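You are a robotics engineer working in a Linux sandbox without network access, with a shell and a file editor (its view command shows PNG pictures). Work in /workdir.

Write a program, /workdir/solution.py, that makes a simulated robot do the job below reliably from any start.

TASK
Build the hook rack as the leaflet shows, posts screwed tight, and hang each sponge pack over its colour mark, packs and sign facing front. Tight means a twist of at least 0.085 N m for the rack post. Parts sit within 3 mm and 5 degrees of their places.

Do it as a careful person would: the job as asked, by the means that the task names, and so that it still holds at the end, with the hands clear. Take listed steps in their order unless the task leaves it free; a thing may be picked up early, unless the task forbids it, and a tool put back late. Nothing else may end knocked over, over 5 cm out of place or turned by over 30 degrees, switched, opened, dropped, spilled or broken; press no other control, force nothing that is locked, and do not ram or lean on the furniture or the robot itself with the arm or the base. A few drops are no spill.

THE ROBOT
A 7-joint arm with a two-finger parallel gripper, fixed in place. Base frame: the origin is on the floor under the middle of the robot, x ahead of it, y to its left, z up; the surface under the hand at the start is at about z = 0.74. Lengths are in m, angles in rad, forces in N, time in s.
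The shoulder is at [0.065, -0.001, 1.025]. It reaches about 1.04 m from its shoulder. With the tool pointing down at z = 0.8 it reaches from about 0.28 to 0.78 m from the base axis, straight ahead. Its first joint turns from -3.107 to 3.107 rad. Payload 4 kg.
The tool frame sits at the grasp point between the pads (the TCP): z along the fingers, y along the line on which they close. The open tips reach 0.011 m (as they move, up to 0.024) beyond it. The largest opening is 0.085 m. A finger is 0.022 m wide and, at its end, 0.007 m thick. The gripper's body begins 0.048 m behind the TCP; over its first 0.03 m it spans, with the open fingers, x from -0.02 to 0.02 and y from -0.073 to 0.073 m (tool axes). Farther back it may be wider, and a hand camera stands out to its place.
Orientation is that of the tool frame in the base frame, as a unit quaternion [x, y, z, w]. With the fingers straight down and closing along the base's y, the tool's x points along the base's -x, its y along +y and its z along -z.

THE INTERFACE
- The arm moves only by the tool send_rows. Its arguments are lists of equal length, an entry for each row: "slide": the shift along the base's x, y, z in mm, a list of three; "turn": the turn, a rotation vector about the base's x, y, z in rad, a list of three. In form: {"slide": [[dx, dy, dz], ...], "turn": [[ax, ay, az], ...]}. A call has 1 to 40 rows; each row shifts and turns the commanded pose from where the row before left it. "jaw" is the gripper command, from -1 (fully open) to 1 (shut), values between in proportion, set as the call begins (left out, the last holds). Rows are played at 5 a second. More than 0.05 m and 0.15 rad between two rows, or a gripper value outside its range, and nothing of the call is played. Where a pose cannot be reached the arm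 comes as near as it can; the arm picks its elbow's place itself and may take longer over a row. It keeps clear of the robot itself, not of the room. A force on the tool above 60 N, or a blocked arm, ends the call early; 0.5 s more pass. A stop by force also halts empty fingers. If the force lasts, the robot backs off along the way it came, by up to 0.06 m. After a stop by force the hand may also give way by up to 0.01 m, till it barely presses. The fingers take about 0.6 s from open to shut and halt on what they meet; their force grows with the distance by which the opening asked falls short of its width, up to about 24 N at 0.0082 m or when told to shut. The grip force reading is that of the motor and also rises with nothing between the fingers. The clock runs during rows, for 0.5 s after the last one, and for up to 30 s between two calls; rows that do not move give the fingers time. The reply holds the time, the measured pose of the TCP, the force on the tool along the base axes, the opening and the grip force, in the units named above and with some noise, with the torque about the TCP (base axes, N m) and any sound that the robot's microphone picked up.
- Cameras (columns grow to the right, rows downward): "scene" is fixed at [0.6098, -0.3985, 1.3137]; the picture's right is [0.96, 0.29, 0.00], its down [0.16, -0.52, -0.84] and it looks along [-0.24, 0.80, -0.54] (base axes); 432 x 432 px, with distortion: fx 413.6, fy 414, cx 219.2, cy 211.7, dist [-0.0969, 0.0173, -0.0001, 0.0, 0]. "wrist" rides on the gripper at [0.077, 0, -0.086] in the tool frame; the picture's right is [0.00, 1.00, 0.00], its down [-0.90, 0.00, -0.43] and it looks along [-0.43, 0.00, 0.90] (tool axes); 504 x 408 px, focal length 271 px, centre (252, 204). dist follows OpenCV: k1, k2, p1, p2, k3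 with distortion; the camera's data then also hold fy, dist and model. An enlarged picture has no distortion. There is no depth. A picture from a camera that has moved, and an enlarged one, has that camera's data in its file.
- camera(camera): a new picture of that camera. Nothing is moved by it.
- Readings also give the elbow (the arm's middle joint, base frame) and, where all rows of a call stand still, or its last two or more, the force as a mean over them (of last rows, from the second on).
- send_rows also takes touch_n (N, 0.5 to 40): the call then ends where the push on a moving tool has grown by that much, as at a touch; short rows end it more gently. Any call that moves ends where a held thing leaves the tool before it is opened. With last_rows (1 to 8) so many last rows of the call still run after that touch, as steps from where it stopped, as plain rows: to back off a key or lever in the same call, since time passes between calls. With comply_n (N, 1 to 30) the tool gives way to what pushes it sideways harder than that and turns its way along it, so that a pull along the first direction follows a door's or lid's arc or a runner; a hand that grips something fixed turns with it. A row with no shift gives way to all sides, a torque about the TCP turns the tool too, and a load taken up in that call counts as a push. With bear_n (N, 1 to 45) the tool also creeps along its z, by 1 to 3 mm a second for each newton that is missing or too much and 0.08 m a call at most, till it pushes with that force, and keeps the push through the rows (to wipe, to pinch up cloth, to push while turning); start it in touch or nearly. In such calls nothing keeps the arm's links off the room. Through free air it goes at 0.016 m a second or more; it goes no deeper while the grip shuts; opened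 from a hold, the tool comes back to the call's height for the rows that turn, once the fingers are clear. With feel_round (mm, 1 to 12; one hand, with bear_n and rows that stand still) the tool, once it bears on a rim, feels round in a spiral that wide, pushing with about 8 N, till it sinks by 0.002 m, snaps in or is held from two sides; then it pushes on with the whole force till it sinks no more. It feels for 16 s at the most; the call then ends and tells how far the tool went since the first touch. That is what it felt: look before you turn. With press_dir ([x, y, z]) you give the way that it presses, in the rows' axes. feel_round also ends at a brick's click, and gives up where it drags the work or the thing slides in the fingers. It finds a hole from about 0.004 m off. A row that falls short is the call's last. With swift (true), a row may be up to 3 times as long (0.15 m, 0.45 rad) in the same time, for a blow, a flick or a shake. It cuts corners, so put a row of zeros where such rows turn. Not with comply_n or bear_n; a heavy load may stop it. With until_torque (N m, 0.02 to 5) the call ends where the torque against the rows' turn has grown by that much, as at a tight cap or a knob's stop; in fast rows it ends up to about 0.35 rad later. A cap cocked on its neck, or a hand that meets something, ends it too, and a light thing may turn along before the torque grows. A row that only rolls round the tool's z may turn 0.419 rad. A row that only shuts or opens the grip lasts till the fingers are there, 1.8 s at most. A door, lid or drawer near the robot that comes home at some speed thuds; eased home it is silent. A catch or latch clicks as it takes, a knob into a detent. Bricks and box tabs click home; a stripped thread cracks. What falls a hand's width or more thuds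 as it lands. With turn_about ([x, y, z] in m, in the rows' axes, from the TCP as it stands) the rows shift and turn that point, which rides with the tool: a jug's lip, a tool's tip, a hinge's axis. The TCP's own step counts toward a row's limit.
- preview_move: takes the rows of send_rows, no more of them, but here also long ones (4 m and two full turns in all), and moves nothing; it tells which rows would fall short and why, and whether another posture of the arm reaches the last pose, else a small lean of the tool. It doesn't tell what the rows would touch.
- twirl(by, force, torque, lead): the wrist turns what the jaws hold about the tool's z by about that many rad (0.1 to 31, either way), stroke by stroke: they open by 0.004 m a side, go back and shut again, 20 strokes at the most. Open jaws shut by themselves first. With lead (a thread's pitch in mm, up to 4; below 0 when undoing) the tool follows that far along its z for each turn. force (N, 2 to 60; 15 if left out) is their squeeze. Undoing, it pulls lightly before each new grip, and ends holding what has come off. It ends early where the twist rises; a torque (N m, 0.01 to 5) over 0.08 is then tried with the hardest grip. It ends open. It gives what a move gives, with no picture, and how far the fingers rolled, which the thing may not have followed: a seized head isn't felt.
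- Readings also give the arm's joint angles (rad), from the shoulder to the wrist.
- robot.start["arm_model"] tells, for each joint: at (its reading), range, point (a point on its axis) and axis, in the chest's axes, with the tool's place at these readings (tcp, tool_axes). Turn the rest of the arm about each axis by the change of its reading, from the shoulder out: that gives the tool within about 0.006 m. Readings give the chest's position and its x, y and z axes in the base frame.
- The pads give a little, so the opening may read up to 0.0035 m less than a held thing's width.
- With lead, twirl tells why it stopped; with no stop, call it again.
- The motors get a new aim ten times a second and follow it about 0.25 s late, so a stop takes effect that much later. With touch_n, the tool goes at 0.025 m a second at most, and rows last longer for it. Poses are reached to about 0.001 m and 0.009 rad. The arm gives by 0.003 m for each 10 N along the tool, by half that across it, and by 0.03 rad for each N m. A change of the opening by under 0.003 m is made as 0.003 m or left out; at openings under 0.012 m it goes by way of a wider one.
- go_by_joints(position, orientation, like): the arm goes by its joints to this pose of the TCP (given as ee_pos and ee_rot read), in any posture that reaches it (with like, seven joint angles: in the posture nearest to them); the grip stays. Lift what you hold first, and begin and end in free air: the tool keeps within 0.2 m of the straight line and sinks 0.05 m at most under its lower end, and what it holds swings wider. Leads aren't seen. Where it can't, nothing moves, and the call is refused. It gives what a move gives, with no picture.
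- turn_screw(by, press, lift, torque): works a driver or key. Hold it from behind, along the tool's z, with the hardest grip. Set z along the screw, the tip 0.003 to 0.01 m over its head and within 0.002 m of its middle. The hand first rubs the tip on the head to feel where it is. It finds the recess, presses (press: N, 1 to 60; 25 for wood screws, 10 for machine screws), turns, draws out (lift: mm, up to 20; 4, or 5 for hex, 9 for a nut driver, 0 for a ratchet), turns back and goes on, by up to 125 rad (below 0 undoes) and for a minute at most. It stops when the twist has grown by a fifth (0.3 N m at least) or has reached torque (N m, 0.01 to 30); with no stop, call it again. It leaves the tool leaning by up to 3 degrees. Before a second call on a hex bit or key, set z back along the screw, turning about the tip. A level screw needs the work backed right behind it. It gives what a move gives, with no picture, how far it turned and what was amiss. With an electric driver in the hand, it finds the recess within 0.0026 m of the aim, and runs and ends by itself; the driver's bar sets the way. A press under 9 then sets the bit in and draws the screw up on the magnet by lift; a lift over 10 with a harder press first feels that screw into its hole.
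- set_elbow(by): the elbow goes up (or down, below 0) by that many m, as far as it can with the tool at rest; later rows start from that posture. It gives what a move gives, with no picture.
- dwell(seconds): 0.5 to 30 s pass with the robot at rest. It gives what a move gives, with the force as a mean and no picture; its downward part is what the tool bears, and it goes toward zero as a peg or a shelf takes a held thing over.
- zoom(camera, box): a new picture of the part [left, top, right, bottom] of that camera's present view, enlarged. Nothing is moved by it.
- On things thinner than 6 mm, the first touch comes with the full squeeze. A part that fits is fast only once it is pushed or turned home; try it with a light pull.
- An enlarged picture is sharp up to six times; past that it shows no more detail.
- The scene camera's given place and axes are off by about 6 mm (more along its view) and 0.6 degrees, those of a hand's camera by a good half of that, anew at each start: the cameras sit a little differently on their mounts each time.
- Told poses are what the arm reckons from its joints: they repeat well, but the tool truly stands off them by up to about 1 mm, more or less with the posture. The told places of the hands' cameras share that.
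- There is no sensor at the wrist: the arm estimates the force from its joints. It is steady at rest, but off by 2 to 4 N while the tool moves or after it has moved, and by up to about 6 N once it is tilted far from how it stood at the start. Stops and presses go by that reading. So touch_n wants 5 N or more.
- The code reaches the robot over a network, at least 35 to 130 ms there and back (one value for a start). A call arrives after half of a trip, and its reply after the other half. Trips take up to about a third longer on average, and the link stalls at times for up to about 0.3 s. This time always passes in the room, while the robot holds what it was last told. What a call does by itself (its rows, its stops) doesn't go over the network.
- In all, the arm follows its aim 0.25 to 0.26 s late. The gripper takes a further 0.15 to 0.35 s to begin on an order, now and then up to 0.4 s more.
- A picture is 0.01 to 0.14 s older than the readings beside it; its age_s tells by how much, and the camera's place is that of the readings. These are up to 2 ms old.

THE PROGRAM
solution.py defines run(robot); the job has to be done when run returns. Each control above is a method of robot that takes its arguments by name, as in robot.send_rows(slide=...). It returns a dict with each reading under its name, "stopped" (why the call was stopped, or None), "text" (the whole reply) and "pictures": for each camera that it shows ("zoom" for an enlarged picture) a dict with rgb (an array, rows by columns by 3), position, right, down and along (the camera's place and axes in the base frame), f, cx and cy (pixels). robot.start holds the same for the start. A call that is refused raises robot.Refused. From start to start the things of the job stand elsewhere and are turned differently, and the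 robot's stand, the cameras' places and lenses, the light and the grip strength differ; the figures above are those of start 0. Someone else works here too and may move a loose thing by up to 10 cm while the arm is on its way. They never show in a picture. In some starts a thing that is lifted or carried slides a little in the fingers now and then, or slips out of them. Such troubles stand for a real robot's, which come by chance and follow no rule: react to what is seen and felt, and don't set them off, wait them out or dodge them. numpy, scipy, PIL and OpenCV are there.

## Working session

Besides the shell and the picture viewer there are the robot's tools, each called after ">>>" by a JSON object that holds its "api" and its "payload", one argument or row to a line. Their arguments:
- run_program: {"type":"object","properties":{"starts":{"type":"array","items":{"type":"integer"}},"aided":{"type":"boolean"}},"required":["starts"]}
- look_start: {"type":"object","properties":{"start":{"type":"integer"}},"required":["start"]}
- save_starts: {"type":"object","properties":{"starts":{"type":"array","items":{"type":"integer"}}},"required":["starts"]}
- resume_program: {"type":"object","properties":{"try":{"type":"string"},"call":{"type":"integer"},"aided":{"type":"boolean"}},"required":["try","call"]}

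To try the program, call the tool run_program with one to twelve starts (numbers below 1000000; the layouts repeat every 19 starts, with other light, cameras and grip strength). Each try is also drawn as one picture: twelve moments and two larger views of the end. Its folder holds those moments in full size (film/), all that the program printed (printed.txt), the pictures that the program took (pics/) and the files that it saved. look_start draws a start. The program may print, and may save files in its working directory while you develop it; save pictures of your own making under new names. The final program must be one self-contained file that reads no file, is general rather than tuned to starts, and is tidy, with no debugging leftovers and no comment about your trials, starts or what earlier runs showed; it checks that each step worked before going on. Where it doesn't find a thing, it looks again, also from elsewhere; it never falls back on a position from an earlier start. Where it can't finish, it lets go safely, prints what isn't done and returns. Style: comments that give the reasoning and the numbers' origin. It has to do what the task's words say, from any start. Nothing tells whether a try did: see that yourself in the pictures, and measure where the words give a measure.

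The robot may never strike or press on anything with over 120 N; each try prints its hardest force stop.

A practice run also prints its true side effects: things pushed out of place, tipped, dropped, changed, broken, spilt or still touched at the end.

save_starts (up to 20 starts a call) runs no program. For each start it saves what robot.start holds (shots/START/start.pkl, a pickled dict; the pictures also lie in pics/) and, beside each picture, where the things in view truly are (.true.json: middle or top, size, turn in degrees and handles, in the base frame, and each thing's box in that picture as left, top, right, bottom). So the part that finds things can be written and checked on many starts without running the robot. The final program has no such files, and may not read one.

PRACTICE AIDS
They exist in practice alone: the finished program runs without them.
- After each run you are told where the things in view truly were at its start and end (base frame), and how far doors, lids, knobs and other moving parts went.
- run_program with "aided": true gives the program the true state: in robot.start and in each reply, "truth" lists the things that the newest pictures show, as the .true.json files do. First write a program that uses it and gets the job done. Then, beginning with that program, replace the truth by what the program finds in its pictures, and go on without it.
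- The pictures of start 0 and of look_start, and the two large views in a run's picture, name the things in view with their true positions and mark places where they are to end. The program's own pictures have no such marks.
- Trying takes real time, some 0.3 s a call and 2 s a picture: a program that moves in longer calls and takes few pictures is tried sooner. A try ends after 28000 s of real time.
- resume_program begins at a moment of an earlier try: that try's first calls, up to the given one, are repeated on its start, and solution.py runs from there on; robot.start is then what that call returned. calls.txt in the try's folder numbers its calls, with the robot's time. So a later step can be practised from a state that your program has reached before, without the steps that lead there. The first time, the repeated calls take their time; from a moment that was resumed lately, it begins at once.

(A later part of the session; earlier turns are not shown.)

```bash
cd /workdir && cat src/d_vision.py src/e_find.py
```

```text
# ---------------------------------------------------------------- measuring in pictures

class View:
    """A picture with its camera's pose, and the hand that stood in its way."""

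    def __init__(self, picture, mount=np.eye(4), tool=None, opening=85):
        self.rgb = np.asarray(picture["rgb"], np.float32)
        self.told = pose(1000 * np.array(picture["position"]),
                         frame(np.array(picture["along"]), np.array(picture["down"])))
        self.focal = picture["f"]
        self.centre = np.array([picture["cx"], picture["cy"]]) - 0.5
        self.tool, self.opening, self.blurs = tool, opening, {}
        self.remount(mount)

    def remount(self, mount):
        self.camera = self.told @ mount
        self.eye = self.camera[:3, 3]

    def project(self, points):
        """Pixels, and depths along the view."""
        p = (points - self.eye) @ self.camera[:3, :3]
        depth = np.maximum(p[..., 2], 1.0)
        return self.centre + self.focal * p[..., :2] / depth[..., None], depth

    def contains(self, points, border=3):
        pixels, _ = self.project(points)
        return ((pixels > border) & (pixels < np.array(self.rgb.shape[1::-1]) - 1 - border)).all(-1)

    def rays(self, pixels=None):
        if pixels is None:
            pixels = np.dstack(np.meshgrid(*map(np.arange, self.rgb.shape[1::-1])))
        rays = np.concatenate([(pixels - self.centre) / self.focal, np.ones_like(pixels[..., :1])], -1)
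        return unit(rays) @ self.camera[:3, :3].T

    def on_plane(self, pixels, height):
        rays = self.rays(pixels)
        return self.eye + rays * (height - self.eye[2]) / np.minimum(rays[..., 2:], -1e-3)

    def silhouette(self, shape, grow=0):
        """The pixels that a shape covers, with a rim of so many more."""
        mask = np.zeros(self.rgb.shape[:2], np.uint8)
        for solid in shape.solids:
            pixels, depth = self.project(Shape([solid]).corners)
            if depth.min() > 1:
                cv2.fillConvexPoly(mask, cv2.convexHull(np.int32(np.clip(pixels.round(), -9999, 9999))), 1)
        return cv2.dilate(mask, np.ones((2 * grow + 1,) * 2)) > 0

    @cached_property
    def open(self):
        """The pixels that the hand leaves free."""
        return ~self.silhouette(Shape(hand(round(self.opening)).solids[:11]).moved(self.tool), 3)

    def colours(self, points, blur=0.0):
        """The colours at a two-dimensional array of points; blur is in pixels."""
        level = int(np.clip(np.round(np.log2(max(blur, 0.1) / 0.7)), -1, 3))
        if level not in self.blurs:
            self.blurs[level] = cv2.GaussianBlur(self.rgb, (0, 0), 0.7 * 2.0 ** level)
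        pixels = self.project(points)[0].astype(np.float32)
        return cv2.remap(self.blurs[level], pixels, None, cv2.INTER_LINEAR,
                         borderMode=cv2.BORDER_REPLICATE)

    def shows(self, points, others=None):
        """Which points lie in the picture with neither the hand nor the other things before them."""
        seen = self.contains(points)
        if self.tool is not None and seen.any():
            back = inv(self.tool)
            fingers = Shape(hand(round(self.opening)).solids[:12])
            seen[seen] = ~fingers.hides(apply(back, points[seen]), apply(back, self.eye), 1.0)
        if others is not None and seen.any():
            seen[seen] = ~others.hides(points[seen], self.eye, -0.3)
        return seen

    def edges(self, shape, T, others=None):
        """A shape's edges that show here, in the shape's own frame."""
        edges = shape.edges(apply(inv(T), self.eye))
        points = apply(T, edges[:, :3])
        side_on = np.linalg.norm(np.cross(edges[:, 3:] @ T[:3, :3].T, unit(points - self.eye)), axis=1)
        return edges[self.shows(points, others) & (side_on > 0.2)]

    def seek(self, edges, T, reach):
        """Look across each edge, within reach, for the picture's own edge.

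        Gives the points, the directions searched, the offsets found, and their weights (0 to 1).
        """
        points, along = apply(T, edges[:, :3]), edges[:, 3:] @ T[:3, :3].T
        across = unit(np.cross(along, points - self.eye))
        pixel = np.median(self.project(points)[1]) / self.focal
        reach = max(reach, 1.5 * pixel)
        offsets = np.linspace(-1.4, 1.4, 15) * reach
        step = offsets[1] - offsets[0]
        grid = points[:, None] + offsets[:, None] * across[:, None]
        # Three lines side by side average the grain away.
        profile = sum(self.colours(grid + side * max(step, pixel) * along[:, None], 0.6 * step / pixel)
                      for side in (-1.5, 0, 1.5)) / 3
        slope = np.linalg.norm(profile[:, 2:] - profile[:, :-2], axis=2) * max(1, 0.7 * pixel / step)
        left, mid, right = slope[:, :-2], slope[:, 1:-1], slope[:, 2:]
        peak = (mid >= left) & (mid > right)
        where = offsets[2:-2] + step * (right - left) / np.maximum(4 * mid - 2 * left - 2 * right, 1e-6) * peak
        # Faint edges of shiny parts must count nearly as much as their glaring highlights.
        merit = peak * mid ** 2 / (mid ** 2 + EDGE_CONTRAST ** 2) * np.exp(-(where / reach) ** 2)
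        best = np.arange(len(points)), merit.argmax(1)
        return points, across, where[best], merit[best]


EDGE_CONTRAST = 10.0  # grey levels; grain stays under about a third of it


def twist_rows(points, across, about):
    """How offsets across edges change with a small shift and a small turn about a point."""
    return np.hstack([across, np.cross(points - about, across)])


def nudge(twist, about):
    return pose(twist[:3]) @ turn(twist[3:], about)


def fit(shape, T, views, slack, reaches=(4, 2, 1, 0.5), others=None, axes=np.eye(3), about=None):
    """Refine a pose on the edges in the views.

    slack tells how far the pose may be off: three shifts in mm and three turns in degrees, along
    the given axes, about the given point. Gives the pose and the share of edges that matched.
    """
    about = apply(T, shape.corners.mean(0)) if about is None else about
    scale = np.kron(np.eye(2), axes) * np.array(slack) * [1, 1, 1, DEG, DEG, DEG]
    start, state = T, np.zeros(6)
    for reach in reaches:
        seen = [(view, view.edges(shape, T, others)) for view in views]
        seen = [(view, edges) for view, edges in seen if len(edges) > 5]
        if not seen:
            return T, 0.0
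        for _ in range(3):
            points, across, offset, weight = map(np.concatenate, zip(*[v.seek(e, T, reach) for v, e in seen]))
            rows = twist_rows(points, across, about + (scale @ state)[:3]) @ scale
            # Neighbouring samples err alike, so each counts as if it were off by the whole reach.
            weighted = rows.T * weight / max(reach, 0.7) ** 2
            state += np.linalg.solve(weighted @ rows + np.eye(6), weighted @ offset - state)
            T = nudge(scale @ state, about) @ start
    return T, match(shape, T, views, others)


def match(shape, T, views, others=None):
    """The share of a shape's edges that the views confirm, in place and in direction."""
    total, count = 0.0, 15
    for view in views:
        edges = view.edges(shape, T, others)
        if len(edges) > 5:
            points, across, offset, weight = view.seek(edges, T, 0.7)
            pixel = np.median(view.project(points)[1]) / view.focal
            ways = np.stack([across, np.cross(across, unit(points - view.eye))], 1) * max(pixel, 0.3)
            points = (points + offset[:, None] * across)[:, None]
            slope = ((view.colours(points + ways, 0.7) - view.colours(points - ways, 0.7)) ** 2).sum(2)
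            total += weight @ ((slope[:, 0] - slope[:, 1]) / (slope.sum(1) + 1))
            count += len(edges)
    return total / count

def find_base(view):
    """The base's pose, from its three marks: round spots on a pale ground, in a row."""
    pale = cv2.GaussianBlur(view.rgb.min(2), (0, 0), 0.7)
    spots = []
    for level in np.percentile(pale, 99) * np.linspace(0.9, 0.5, 5):
        for outline in cv2.findContours(np.uint8(pale < level), cv2.RETR_LIST, cv2.CHAIN_APPROX_NONE)[0]:
            rim = view.on_plane(outline[:, 0].astype(float), TABLE + PLATE)
            middle = rim.mean(0)
            radii = np.linalg.norm(rim - middle, axis=1)
            if (abs(radii.mean() - MARK_RADIUS) < 2.5 and radii.std() < 1.2
                    and all(np.linalg.norm(middle - spot) > 10 for spot in spots)):
                spots.append(middle)
    found = [(None, 0.35)]
    for a, b, c in itertools.permutations(spots, 3):
        if abs(np.linalg.norm(c - a) - np.ptp(MARKS)) < 8 and np.linalg.norm(a + c - 2 * b) < 6:
            guess = pose(b - PLATE * Z) @ turn(Z * bearing(c - a)) @ shift(y=-MARK_Y)
            found.append(fit(BASE, guess, [view], (5, 5, 8, 0.5, 0.5, 2), (5, 3, 1.5)))
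    return max(found, key=lambda f: f[1])[0]


def calibrate(views, fingers, base):
    """Find how the camera truly sits, and the base's pose.

    The views show the base from all round. Only its marks are used: a glaring plate looks larger
    than it is, but a spot keeps its middle. The view of the fingers ties the result to the pads.
    Gives the mount, the base's pose, and the share of edges that matched.
    """
    tip = fingertip(fingers.opening)
    outline = np.vstack([line((11, y, tip - 3), (-11, y, tip - 3), step=1) + [0, 0, 3, 0, 0, 0]
                         for y in np.array([-0.5, 0.5]) * fingers.opening]
                        + [line((-11, y, tip - 4), (-11, y, tip - 30), step=1)
                           for y in np.array([-0.5, 0.5]) * fingers.opening])
    # The mount is off by some 4 mm and 0.4 degrees; the base lies level on the table.
    scale = np.array([4, 4, 4, *[0.4 * DEG] * 3, 10, 10, 1, 0.1 * DEG, 0.1 * DEG, 3 * DEG])
    start, state = pose((*base[:2, 3], TABLE)) @ turn(Z * bearing(base[:3, 0])), np.zeros(12)
    for reach in np.repeat((9, 6, 4, 2, 1, 0.5, 0.5), 3):
        twist = scale * state
        mount, base = nudge(twist[:6], np.zeros(3)), nudge(twist[6:], start[:3, 3]) @ start
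        rows, offsets, weights = [], [], []
        for view in [*views, fingers]:
            view.remount(mount)
            on_base = view is not fingers
            points, across, offset, weight = (view.seek(np.vstack(BASE.drawn), base, reach) if on_base
                                              else view.seek(outline, view.tool, max(reach, 1)))
            by_mount = -twist_rows(points, across, view.eye) @ np.kron(np.eye(2), view.camera[:3, :3])
            rows.append(np.hstack([by_mount, on_base * twist_rows(points, across, base[:3, 3])]) * scale)
            offsets.append(offset)
            # The pads' edges can only be told apart once the marks have come close.
            weights.append(weight * (view.shows(points) if on_base else 2 * (reach <= 2)))
        rows, offsets, weights = map(np.concatenate, (rows, offsets, weights))
        weighted = rows.T * weights / max(reach, 1) ** 2
        state += np.linalg.solve(weighted @ rows + np.eye(12), weighted @ offsets - state)
    return mount, base, match(BASE, base, views)


class Field:
    """What several views show above a patch of the table, as grids of level slices."""

    def __init__(self, views, middle, half, table_colour, step=2.5):
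        """middle is a pose on the table and half the patch's extent along its x and y."""
        self.views, self.middle, self.step = views, middle, step
        ticks = [np.arange(-h, h, step) for h in half]
        self.grid = apply(middle, np.stack([*np.meshgrid(*ticks, indexing="ij"),
                                            np.zeros([len(t) for t in ticks])], -1)).astype(np.float32)
        self.slices, self.responses = {}, {}
        self.bare = [self.bare_table(view, table_colour) for view in views]
        self.features = [self.describe(view, bare) for view, bare in zip(views, self.bare)]

    @staticmethod
    def bare_table(view, colour):
        """Shade and glare change the table's brightness, but hardly its hue."""
        ratio = (cv2.GaussianBlur(view.rgb, (0, 0), 1) + 1) / colour
        light = ratio.mean(2, keepdims=True)
        return ((np.abs(np.log(ratio / light)) < 0.13) & (light > 0.72) & (light < 1.45)).all(2)

    def describe(self, view, bare):
        """For each pixel: its edge (six numbers), whether it is bare table, whether it is of use.

        The edge is held as tt' - nn', where t runs along it and n across. With a direction d,
        d'(tt' - nn')d is then 1 for an edge along d, -1 for one across it, 0 on average for clutter.
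        """
        rgb = cv2.GaussianBlur(view.rgb, (0, 0), 0.6)
        gx, gy = (cv2.Sobel(rgb, cv2.CV_32F, *order, scale=0.25) for order in ((1, 0), (0, 1)))
        cos, sin = (gx * gx - gy * gy).sum(2), (2 * gx * gy).sum(2)
        strength, angle = np.hypot(cos, sin), np.arctan2(sin, cos)[..., None] / 2
        rays = view.rays()
        n = unit(np.cross(rays, np.cos(angle) * view.camera[:3, 1] - np.sin(angle) * view.camera[:3, 0]))
        weight = strength / (strength + (1.5 * EDGE_CONTRAST) ** 2)
        features = np.dstack([weight[..., None] * (pairs(np.cross(rays, n)) - pairs(n)), bare, np.ones_like(bare)])
        pixel = (view.eye[2] - TABLE) / view.focal
        return cv2.GaussianBlur(np.float32(features * view.open[..., None]), (0, 0), 0.6 * self.step / pixel)

    def explain(self, shape, T, flat=False):
        """Take a known thing out of the search. Of a flat one, which may carry others, only the edges."""
        for view, features, bare in zip(self.views, self.features, self.bare):
            covered = view.silhouette(shape.moved(T), 3)
            bare |= covered
            features[covered, 6] = 0.5 * features[covered, 7]
            if flat:
                covered = np.zeros(covered.shape, np.uint8)
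                for pixel in view.project(apply(T, Shape(shape.solids, shape.drawn, 2).creases[:, :3]))[0]:
                    cv2.circle(covered, np.int32(np.clip(pixel.round(), -9, 999)), 4, 1, -1)
            features[covered > 0, :6] = 0
        self.slices.clear()

    def gather(self, images, height):
        """The sum of one image of each view, as they lie on the level at that height."""
        grid = self.grid + np.float32(height * Z)
        return sum(cv2.remap(image, view.project(grid)[0].astype(np.float32), None, cv2.INTER_LINEAR)
                   for view, image in zip(self.views, images))

    def response(self, height, wanted):
        """How well the views bear out a wanted feature, all over one level."""
        level = 3 * round(height / 3)
        key = level, *np.round(4 * wanted)
        if level not in self.slices:
            total = self.gather(self.features, level)
            self.slices[level] = total[..., :7] / (total[..., 7:] + 0.7)
        if key not in self.responses:
            self.responses[key] = self.slices[level] @ np.float32(wanted)
        return self.responses[key]

    def search(self, shape, rest, count, period=2 * np.pi):
        """The likeliest poses of a shape that lies in a rest pose, anywhere, turned by up to period.

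        Its edges should show, its body should hide the table, and the table should show round it.
        """
        rest = shift(*-apply(rest, shape.corners).mean(0)[:2]) @ rest
        pick = np.random.default_rng(0).choice
        eyes = apply(inv(rest), [130 * heading(a) + 400 * Z for a in np.arange(4) * np.pi / 2 + 0.6])
        edges = pick(np.vstack([shape.edges(eye) for eye in eyes]), 120)
        body = apply(rest, pick(shape.cloud, 300))
        around = (body + 22 * unit(np.random.default_rng(0).normal(size=body.shape) * [1, 1, 0])) * [1, 1, 0]
        around = around[np.linalg.norm((around[:, None] - body)[..., :2], axis=2).min(1) > 12]
        points = np.vstack([apply(rest, edges[:, :3]), body[:20], pick(around, 20)])
        radius = np.linalg.norm(points[:, :2], axis=1).max()
        rim = int(radius / self.step) + 2
        rows, columns = self.grid.shape[:2]
        best, best_yaw = np.full((rows, columns), -np.inf, np.float32), np.zeros((rows, columns))
        for yaw in np.linspace(0, period, 1 + int(period * radius / (1.7 * self.step)), endpoint=False):
            R = turn(Z * yaw)[:3, :3]
            wanted = np.zeros((len(points), 7))
            wanted[:120, :6] = pairs(edges[:, 3:] @ (self.middle[:3, :3] @ R @ rest[:3, :3]).T) * [1, 1, 1, 2, 2, 2]
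            wanted[120:, 6] = np.repeat([-1, 1], 20)
            total = np.zeros((rows + 2 * rim, columns + 2 * rim), np.float32)
            for (i, j, _), p, w in zip(rim - np.round(points @ R.T / self.step).astype(int), points, wanted):
                total[i:i + rows, j:j + columns] += self.response(p[2], w)
            total = total[rim:-rim, rim:-rim]
            best_yaw[total > best] = yaw
            best = np.maximum(best, total)
        self.responses.clear()
        peaks = np.argwhere(best == cv2.dilate(best, np.ones((5, 5))))
        peaks = sorted(map(tuple, peaks), key=lambda cell: -best[cell])[:count]
        return [pose(self.grid[cell], self.middle[:3, :3]) @ turn(Z * best_yaw[cell]) @ rest for cell in peaks]

    def clutter(self):
        """Points on whatever else stands on the table: where hardly a view sees through to its top."""
        masks = [np.float32(np.dstack([bare & view.open, view.open])) for view, bare in zip(self.views, self.bare)]
        points, solid = [], np.ones(self.grid.shape[:2], np.uint8)
        for height in np.arange(0, CLUTTER_HEIGHT, 8):
            through, seen = np.moveaxis(self.gather(masks, height), 2, 0)
            solid = cv2.morphologyEx(solid & (through <= 0.2 * seen), cv2.MORPH_OPEN, np.ones((5, 5)))
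            points.append(self.grid[::3, ::3][solid[::3, ::3] > 0] + (height + 8) * Z)
        return np.vstack(points)


CLUTTER_HEIGHT = 95  # the boxes and bottles round the work are all lower


def pairs(v):
    return v[..., [0, 1, 2, 0, 0, 1]] * v[..., [0, 1, 2, 1, 2, 2]]


def table_colour(views, base):
    """The colour that most of the ground round the base has."""
    ring = apply(base, [[(175, 90, 0) * heading(a) for a in np.linspace(0, 2 * np.pi, 90)]])
    return np.median(np.vstack([view.colours(ring, 1)[0][view.shows(ring[0])] for view in views]), axis=0)
```

```bash
cd /workdir && cat src/f_arm.py src/g_scene.py
```

```text
# ---------------------------------------------------------------- moving the arm

def tool_axes(yaw, pitch=0.0):
    """Fingers down with the camera on the side of yaw; pitch tips the fingers toward that side."""
    return (turn(Z * yaw) @ turn(-Y * pitch))[:3, :3] @ np.diag([1.0, -1.0, -1.0])


def tool_yaw(T):
    """The tool's turn about the vertical, whatever its lean."""
    return np.arctan2(T[1, 0] + T[0, 1], T[0, 0] - T[1, 1])


def glide(a, b, speed, spin=None):
    """One pose a row from a to b, easing in and out. speed is the peak in mm a row.

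    spin is the turn about the vertical, for when it isn't to go the short way round.
    """
    spin = wrap(tool_yaw(b) - tool_yaw(a)) if spin is None else spin
    lean = rotvec(inv(a) @ turn(-Z * spin) @ b)
    way = b[:3, 3] - a[:3, 3]
    # A row may turn 0.15 rad; the easing's peak is 1.5 times its mean.
    n = int(1.5 * max(np.linalg.norm(way) / speed, (abs(spin) + np.linalg.norm(lean)) / 0.14)) + 1
    shares = [t * t * (3 - 2 * t) for t in np.arange(1, n + 1) / n]
    return [pose(a[:3, 3] + s * way, (turn(Z * spin * s) @ a @ turn(lean * s))[:3, :3]) for s in shares]


class Arm:
    """The robot's controls in terms of tool poses."""

    def __init__(self, robot):
        self.robot = robot
        self.note(robot.start)
        model = robot.start["arm_model"]
        joints = 1000 * (np.array(model["point"]) + robot.start["chest position"])
        self.shoulder = np.array([*joints[0, :2], joints[1, 2]])
        self.upper, self.fore, self.wrist = (np.linalg.norm(a - b) for a, b in (
            (joints[1], joints[3]), (joints[3], joints[5]), (joints[5], self.tool[:3, 3])))
        self.mount = np.eye(4)  # how the wrist camera truly sits, seen from where it is told to
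        self.whole = View(robot.start["pictures"]["wrist"])
        self.lens = inv(self.tool) @ self.whole.told

    def note(self, reply):
        self.reply = reply
        self.tool = pose(1000 * np.array(reply["ee_pos"]), Rotation.from_quat(reply["ee_rot"]).as_matrix())
        self.opening = 1000 * reply["grip_width"]
        self.force = np.array(reply["contact_force"])
        return reply["stopped"]

    def azimuth(self, T):
        return bearing(T[:3, 3] - self.wrist * T[:3, 2] - self.shoulder)

    def posture(self, T):
        """The wrist's distance from the shoulder, and the last three joints' angles with the elbow on top."""
        x, z = T[:3, 0], T[:3, 2]
        span = T[:3, 3] - self.wrist * z - self.shoulder
        d = np.linalg.norm(span)
        out, aside = span / d, heading(bearing(span) + np.pi / 2)
        along = min((d * d + self.fore ** 2 - self.upper ** 2) / (2 * d * self.fore), 1)
        forearm = along * out - np.sqrt(max(1 - along ** 2, 0)) * cross(out, aside)
        hinge = unit(cross(forearm, z))
        return (d, np.arctan2(-z @ aside, z @ cross(aside, forearm)), angle_between(forearm, z),
                np.arctan2(x @ hinge, x @ cross(z, hinge)))

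    def strain(self, T):
        """0 for an easy pose, more near the joints' limits, infinite out of reach."""
        d, twist, bend, roll = self.posture(T)
        # The wrist bends by 2.04 at most, and flips over if it is led past straight.
        if not (280 < d < self.upper + self.fore - 12 and 0.25 < bend < 1.9 and abs(twist) < 2.1):
            return np.inf
        # A straight elbow makes the joints whirl; the last joint stops at 3.05.
        return (max(0, d - 690) / 30 + max(0, 0.5 - bend) * 4 + max(0, bend - 1.6) * 3
                + max(0, abs(twist) - 1.3) * 2 + max(0, abs(roll) - 2.3) * 1.5)

    def can_follow(self, poses):
        """Whether all are within reach, without winding up the last joint. The elbow lends it a little."""
        rolls = np.unwrap([self.reply["joint angles"][6], *(self.posture(T)[3] for T in poses)])
        return all(self.strain(T) < np.inf for T in poses) and abs(rolls[-1]) < 3.25 and np.abs(rolls).max() < 3.5

    def raise_elbow(self):
        """The elbow drifts sideways as the hand turns, until some joint meets its limit."""
        if abs(self.reply["joint angles"][2]) > 0.7 and abs(self.posture(self.tool)[3]) < 2.8:
            t, q, T = self.reply['time_s'], self.reply['joint angles'], self.tool  #DBG
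            self.note(self.robot.set_elbow(by=0.3))
            LOG('elbow', round(self.reply['time_s'] - t, 1), q, self.reply['joint angles'], (self.tool - T)[:3, 3])

    @property
    def flipped(self):
        _, _, elbow, _, twist, bend, _ = self.reply["joint angles"]
        return abs(elbow) > 2.2 or abs(twist) > 2.4 or bend < 0

    def play(self, poses, rest=2, **options):
        """Go through the poses, one a row, then rest for some rows. Tells why it was stopped."""
        poses = [self.tool, *poses]
        poses += poses[-1:] * rest
        slides = [(b[:3, 3] - a[:3, 3]).tolist() for a, b in zip(poses, poses[1:])]
        turns = [rotvec(b @ inv(a)).tolist() for a, b in zip(poses, poses[1:])]
        for i in range(0, len(slides), 40):
            stopped = self.note(self.robot.send_rows(slide=slides[i:i + 40], turn=turns[i:i + 40], **options))
            if stopped:
                LOG('stopped', self.tool[:3, 3], self.force, self.opening, stopped[:90], self.reply.get('sound'))
                return stopped
        return None

    def move(self, goal, speed=20, **options):
        return self.play(glide(self.tool, goal, speed), **options)

    def jaws(self, opening):
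        self.play([], rest=1, jaw=float(np.clip(1 - opening / 42.5, -1, 1)))

    def picture(self, of=None):
        """A picture from the wrist, enlarged to frame some points if any are given."""
        if of is None:
            picture = self.robot.camera(camera="wrist")["pictures"]["wrist"]
        else:
            size = np.array(self.whole.rgb.shape[1::-1])
            self.whole.told = self.tool @ self.lens
            self.whole.remount(self.mount)
            pixels = np.clip(self.whole.project(of)[0], 0, size)
            half = size / 2 * np.clip(((np.ptp(pixels, axis=0) + 24) / size).max(), 0.25, 1)
            middle = np.clip((pixels.min(0) + pixels.max(0)) / 2, half, size - half)
            box = np.round([*(middle - half), *(middle + half)]).astype(int).tolist()
            picture = self.robot.zoom(camera="wrist", box=box)["pictures"]["zoom"]
        view = View(picture, self.mount, opening=self.opening)
        view.tool = view.told @ inv(self.lens)
        KEEP(view, picture)
        return view

    def viewpoint(self, eye, yaw, pitch):
        """The tool pose that puts the camera at a place, leant further if it is far out."""
        T = pose(axes=tool_axes(yaw, pitch * DEG))
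        return self.within_reach(pose(eye - (T @ self.lens)[:3, 3]) @ T, eye)

    def within_reach(self, T, about):
        """The pose, leant in or out about a point as far as the arm needs to reach it with ease."""
        axis = np.cross(heading(bearing(about - self.shoulder)), Z)
        leans = sorted(range(-20, 45, 4), key=abs)
        return min((turn(axis * lean * DEG, about) @ T for lean in leans), key=lambda P: max(self.strain(P), 0.3))

    def unwind(self, azimuth):
        """Go high over the table by the joints, into the plain posture with the elbow up."""
        self.move(shift(z=max(0, 1090 - self.tool[2, 3])) @ self.tool, 40)
        place = self.shoulder + 400 * heading(azimuth) + 65 * Z
        quaternion = Rotation.from_matrix(tool_axes(azimuth, 20 * DEG)).as_quat()
        self.note(self.robot.go_by_joints(position=(place / 1000).tolist(), orientation=quaternion.tolist(),
                                          like=[float(azimuth), 0.0, 0.0, 1.8, 0.0, 1.0, 0.0]))



# ---------------------------------------------------------------- what is where

def resting(shape, about_x=0, about_y=0, ground=0.0):
    """The shape turned by these degrees, with its lowest point on the ground."""
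    R = turn(Y * about_y * DEG) @ turn(X * about_x * DEG)
    return shift(z=ground - apply(R, shape.corners)[:, 2].min()) @ R


class Grip:
    """A way to hold a part: the tool's pose in the part's frame.

    The fingertips end depth beyond the point, come from above but for a lean (in degrees) about the
    line on which they close, and open to gap first. Not every grip will do for fitting the part.
    """

    def __init__(self, point, closing, lean, width, depth, cost, fits, play):
        approach = turn(closing * lean * DEG)[:3, :3] @ -Z
        self.tool = pose(point + approach * (depth - fingertip(width)), frame(approach, closing))
        self.width, self.gap, self.fits = width, width + 2 * play, fits
        self.cost = cost + abs(lean) / 40 + (8 - play) / 6


def grips(point, closing, leans, width, depth, cost=0.0, fits=True):
    """Grips with the camera on either side, and with ample or little room for the fingers."""
    return [Grip(np.array(point), side * closing, side * lean, width, depth, cost, fits, play)
            for lean in leans for side in (1, -1) for play in (8, 4)]


def either(*angles):
    return sorted({*angles, *(-a for a in angles)})


class Kind:
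    """A kind of part.

    rests lists the ways in which it may lie, the usual ones first, each with the turn about the
    vertical after which its edges look the same. spins are the turns about its own z that make no
    difference to the job. sure is the least share of edges that a clear view of it confirms. front
    gives points of its printed face that are pale and points that are coloured; on its back they
    aren't both. glint is a shape with the edges that show best from afar.
    """

    def __init__(self, name, shape, rests, sure, holds=(), spins=(0,), front=None, glint=None):
        self.name, self.shape, self.rests, self.sure = name, shape, rests, sure
        self.holds, self.spins, self.front, self.glint = holds, spins, front, glint or shape
        self.middle = (shape.corners.min(0) + shape.corners.max(0)) / 2

    @cached_property
    def grips(self):
        """Those of the holds in which the open hand stays clear of the part itself."""
        return [grip for grip in self.holds
                if hand(round(grip.gap)).distance(apply(inv(grip.tool), self.shape.cloud)).min() > 1.5]


HALF, FULL = np.pi, 2 * np.pi
# A post can be screwed in only if it is held from above. Leaning grips, near its centre of mass,
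# serve to stand it up or to fetch it from afar.
POSTS = Kind("post", POST, [(resting(POST), 0), (resting(POST, 94), FULL)], 0.33,
             grips((0, 0, 96), X, [0], 14, 0)
             + grips((0, 0, 100), X, either(30, 45), 14, 10, 0.5, False)
             + grips((0, 0, 55), X, either(40, 50, 60, 75), 14, 2, 0, False)
             + grips((0, 0, 55), X, either(90), 14, 8, 0, False),
             spins=np.arange(24) * 15 * DEG,
             glint=Shape([rod((0, 0, 0), (0, 0, 14), 15), rod((0, 0, 14), (0, 0, SHOULDER), 5),
                          rod((0, 0, SHOULDER), (0, 0, POST_HEIGHT), 3.2)], step=1))
# Bar and sign are held off their middle, toward the camera, so that it sees one of the rings.
BARS = Kind("bar", BAR, [(resting(BAR), HALF), (resting(BAR, 90), FULL)], 0.6,
            [g for x in (-42, 42) for g in grips((x, 0, 3), Y, [0], 6, 0) + grips((x, 0, 6), Y, either(15, 30), 6, 0)
             if g.tool[0, 0] * x > 0], spins=(0, HALF))
SIGNS = Kind("sign", SIGN, [(resting(SIGN), HALF), (resting(SIGN, 101), FULL)], 0.6,
             [g for x in (-42, 42) for g in grips((x, 0, 22), Y, either(0, 15, 30), 4, 0) if g.tool[0, 0] * x > 0],
             front=([(x, -2, 28) for x in (-98, -82, 82, 98)], [(x, -2, 40) for x in (-62, -55, 55, 62)]))
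PACKS = Kind("pack", PACK, [(resting(PACK), HALF), (resting(PACK, 90), FULL), (resting(PACK, 0, 90), FULL)], 0.5,
             grips((0, 0, 45), X, either(0, 15, 30, 45, 60), 44, 6)
             + grips((0, 0, 35), Y, either(0, 30, 45, 60, 90), 30, 6, 1, False),
             front=([(x, -15, z) for x in (-11, 11) for z in (37, 42)],
                    [(x, -15, z) for x in (-3, 3) for z in (17, 20)]))
# A hook is held across its saddle, with the fingertips short of its rod.
HOOKS = Kind("hook", HOOK, [(shift(z=40) @ turn(X * 3 * DEG), FULL), (resting(HOOK, 18), FULL)]
             + [(resting(HOOK, *angles, ground), FULL) for ground in (0, PLATE)
                for angles in ((4, 0), (0, 90), (0, -90), (-9, 180))], 0.44,
             grips((0, 0, ROD_Z), Y, either(0, 15, 30, 45, 60), 12.6, -4.7)
             + grips((0, 0, 2), Y, either(90), 12.6, 3, 0, False)
             + grips((0, 0, -5), X, either(0, 20), 16, 6, 1, False))
HOLDERS = Kind("holder", HOLDER, [(resting(HOLDER), FULL)], 0.5)
STOCK = ((SIGNS, 1), (BARS, 1), (PACKS, 3), (POSTS, 2), (HOLDERS, 1), (HOOKS, 3))


class Thing:
    """A part with its pose, and how well the last pictures of it matched."""

    def __init__(self, kind, T, score=1.0):
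        self.kind, self.pose, self.score = kind, T, score
        self.colour = None

    @property
    def middle(self):
        return apply(self.pose, self.kind.middle)

    @property
    def solid(self):
        return self.kind.shape.moved(self.pose)

    def overlaps(self, other):
        return (other.solid.distance(apply(self.pose, self.kind.shape.cloud[::3])) < 0.5).mean() > 0.12

    def remeasured(self, views, others):
        """The part as these views show it. Only a hook is taken to lean on things."""
        free = 6 if self.kind is HOOKS else 1
        return Thing(self.kind, *fit(self.kind.shape, self.pose, views, (3, 3, free, free, free, 3),
                                     (3, 1.5, 0.7), others))

    def read_print(self, views, others):
        """Turn the pose so that the print is on its front, and note the colour.

        Gives how plain it was: a square view of one face is worth 0.35.
        """
        evidence, colours = 0.0, []
        for view, side in itertools.product(views, (1, -1)):
            points = apply(self.pose, np.array(self.kind.front) * [1, side, 1])
            squarely = -side * self.pose[:3, 1] @ unit(view.eye - self.middle)
            if squarely > 0.25 and view.shows(points.reshape(-1, 3), others).all():
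                rgb = view.colours(points) + 1
                pale, coloured = (1 - rgb.min(2) / rgb.max(2)).mean(1)
                evidence += side * squarely * np.clip(0.65 - pale / coloured, -0.35, 0.35)
        if evidence < 0:
            self.pose = self.pose @ turn(Z * HALF)
        return abs(evidence)


def nearest_views(views, point, count=5):
    return sorted((v for v in views if v.shows(point[None])[0]),
                  key=lambda v: np.linalg.norm(v.eye - point) / v.focal)[:count]


def hue(views, points, others=None):
    """The most strongly coloured of what the points show, as a direction that shade and glare don't change."""
    rgb = np.vstack([view.colours(points[None])[0][view.shows(points, others)] for view in views])
    rgb = rgb[np.argsort(np.ptp(rgb, axis=1))[len(rgb) // 2:]]
    return unit(np.median(unit(rgb - rgb.mean(1, keepdims=True)), axis=0))


class Scene:
    """Everything known about the table."""

    def __init__(self, base):
        self.base = base
        self.leaflet = None
        self.loose, self.fitted = [], {}
        self.clutter = np.zeros((0, 3))
        self.table_colour = None
        self.mirages = []  # matches from afar that a close look didn't bear out

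    def things(self, without=None):
        return [t for t in [*self.loose, *self.fitted.values()] if t is not without]

    def shapes(self, without=None):
        return ([(BASE, self.base)] + [(LEAFLET, self.leaflet)] * (self.leaflet is not None)
                + [(t.kind.shape, t.pose) for t in self.things(without)])

    def others(self, without=None):
        """All that may hide a thing."""
        return Shape([solid for shape, T in self.shapes(without) for solid in shape.moved(T).solids])

    def obstacles(self, without=None):
        return np.vstack([self.clutter] + [apply(T, shape.cloud) for shape, T in self.shapes(without)])

    def move_rack(self, base):
        for thing in self.fitted.values():
            thing.pose = base @ inv(self.base) @ thing.pose
        self.base = base

    def take_stock(self, views, middle, half):
        """Check the loose parts that the views show, and search them for the ones that are missing."""
        for thing in list(self.loose):
            near = nearest_views(views, thing.middle)
            if len(near) > 1 and np.all(np.abs(apply(inv(middle), thing.middle)[:2]) < half):
                now = thing.remeasured(near, self.others(thing))
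                thing.pose, thing.score = now.pose, now.score
                if now.score < 0.8 * thing.kind.sure:
                    self.loose.remove(thing)
        field = Field(views, middle, half, self.table_colour)
        for shape, T in self.shapes():
            field.explain(shape, T, flat=shape in (BASE, HOLDER))
        for kind, count in STOCK:
            missing = count - sum(t.kind is kind for t in self.things())
            for thing in self.identify(field, kind, missing) if missing > 0 else []:
                if kind is PACKS:
                    thing.colour = hue(nearest_views(views, thing.middle), apply(thing.pose, PACK.cloud[::5]))
                self.loose.append(thing)
                field.explain(kind.shape, thing.pose, flat=kind is HOLDERS)
        LOG('stock', [(t.kind.name, t.middle.round().tolist(), round(float(t.score), 2)) for t in self.loose])
        return field

    def identify(self, field, kind, count):
        """The best matches of a kind that don't share their place with anything."""
        found, others = [], self.others()
        taken = [t for t in self.things() if t.kind is not HOLDERS] + [t for t in self.mirages if t.kind is kind]
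        for rest, period in kind.rests:
            guesses = field.search(kind.glint if period == FULL else kind.shape, rest, count + 6, period)
            if period == FULL:  # from afar, one end may pass for the other
                guesses += [turn(Z * HALF, apply(T, kind.middle)) @ T for T in guesses[:count + 1]]
            for T in guesses:
                found.append(Thing(kind, T).remeasured(nearest_views(field.views, apply(T, kind.middle)), others))
            best = []
            for thing in sorted(found, key=lambda t: -t.score):
                if thing.score > 0.7 * kind.sure and not any(thing.overlaps(t) for t in best + taken):
                    best.append(thing)
            if sum(t.score > kind.sure for t in best) >= count:
                break
        return best[:count]


def clearance(points, shape, T):
    """How far a shape at a pose stays from the points and from the table, up to 40 mm."""
    points = apply(inv(T), points)
    points = points[((points > shape.corners.min(0) - 40) & (points < shape.corners.max(0) + 40)).all(1)]
    above = apply(T, shape.corners)[:, 2].min() - TABLE
    return min(40, above, shape.distance(points).min() if len(points) else 40)
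```

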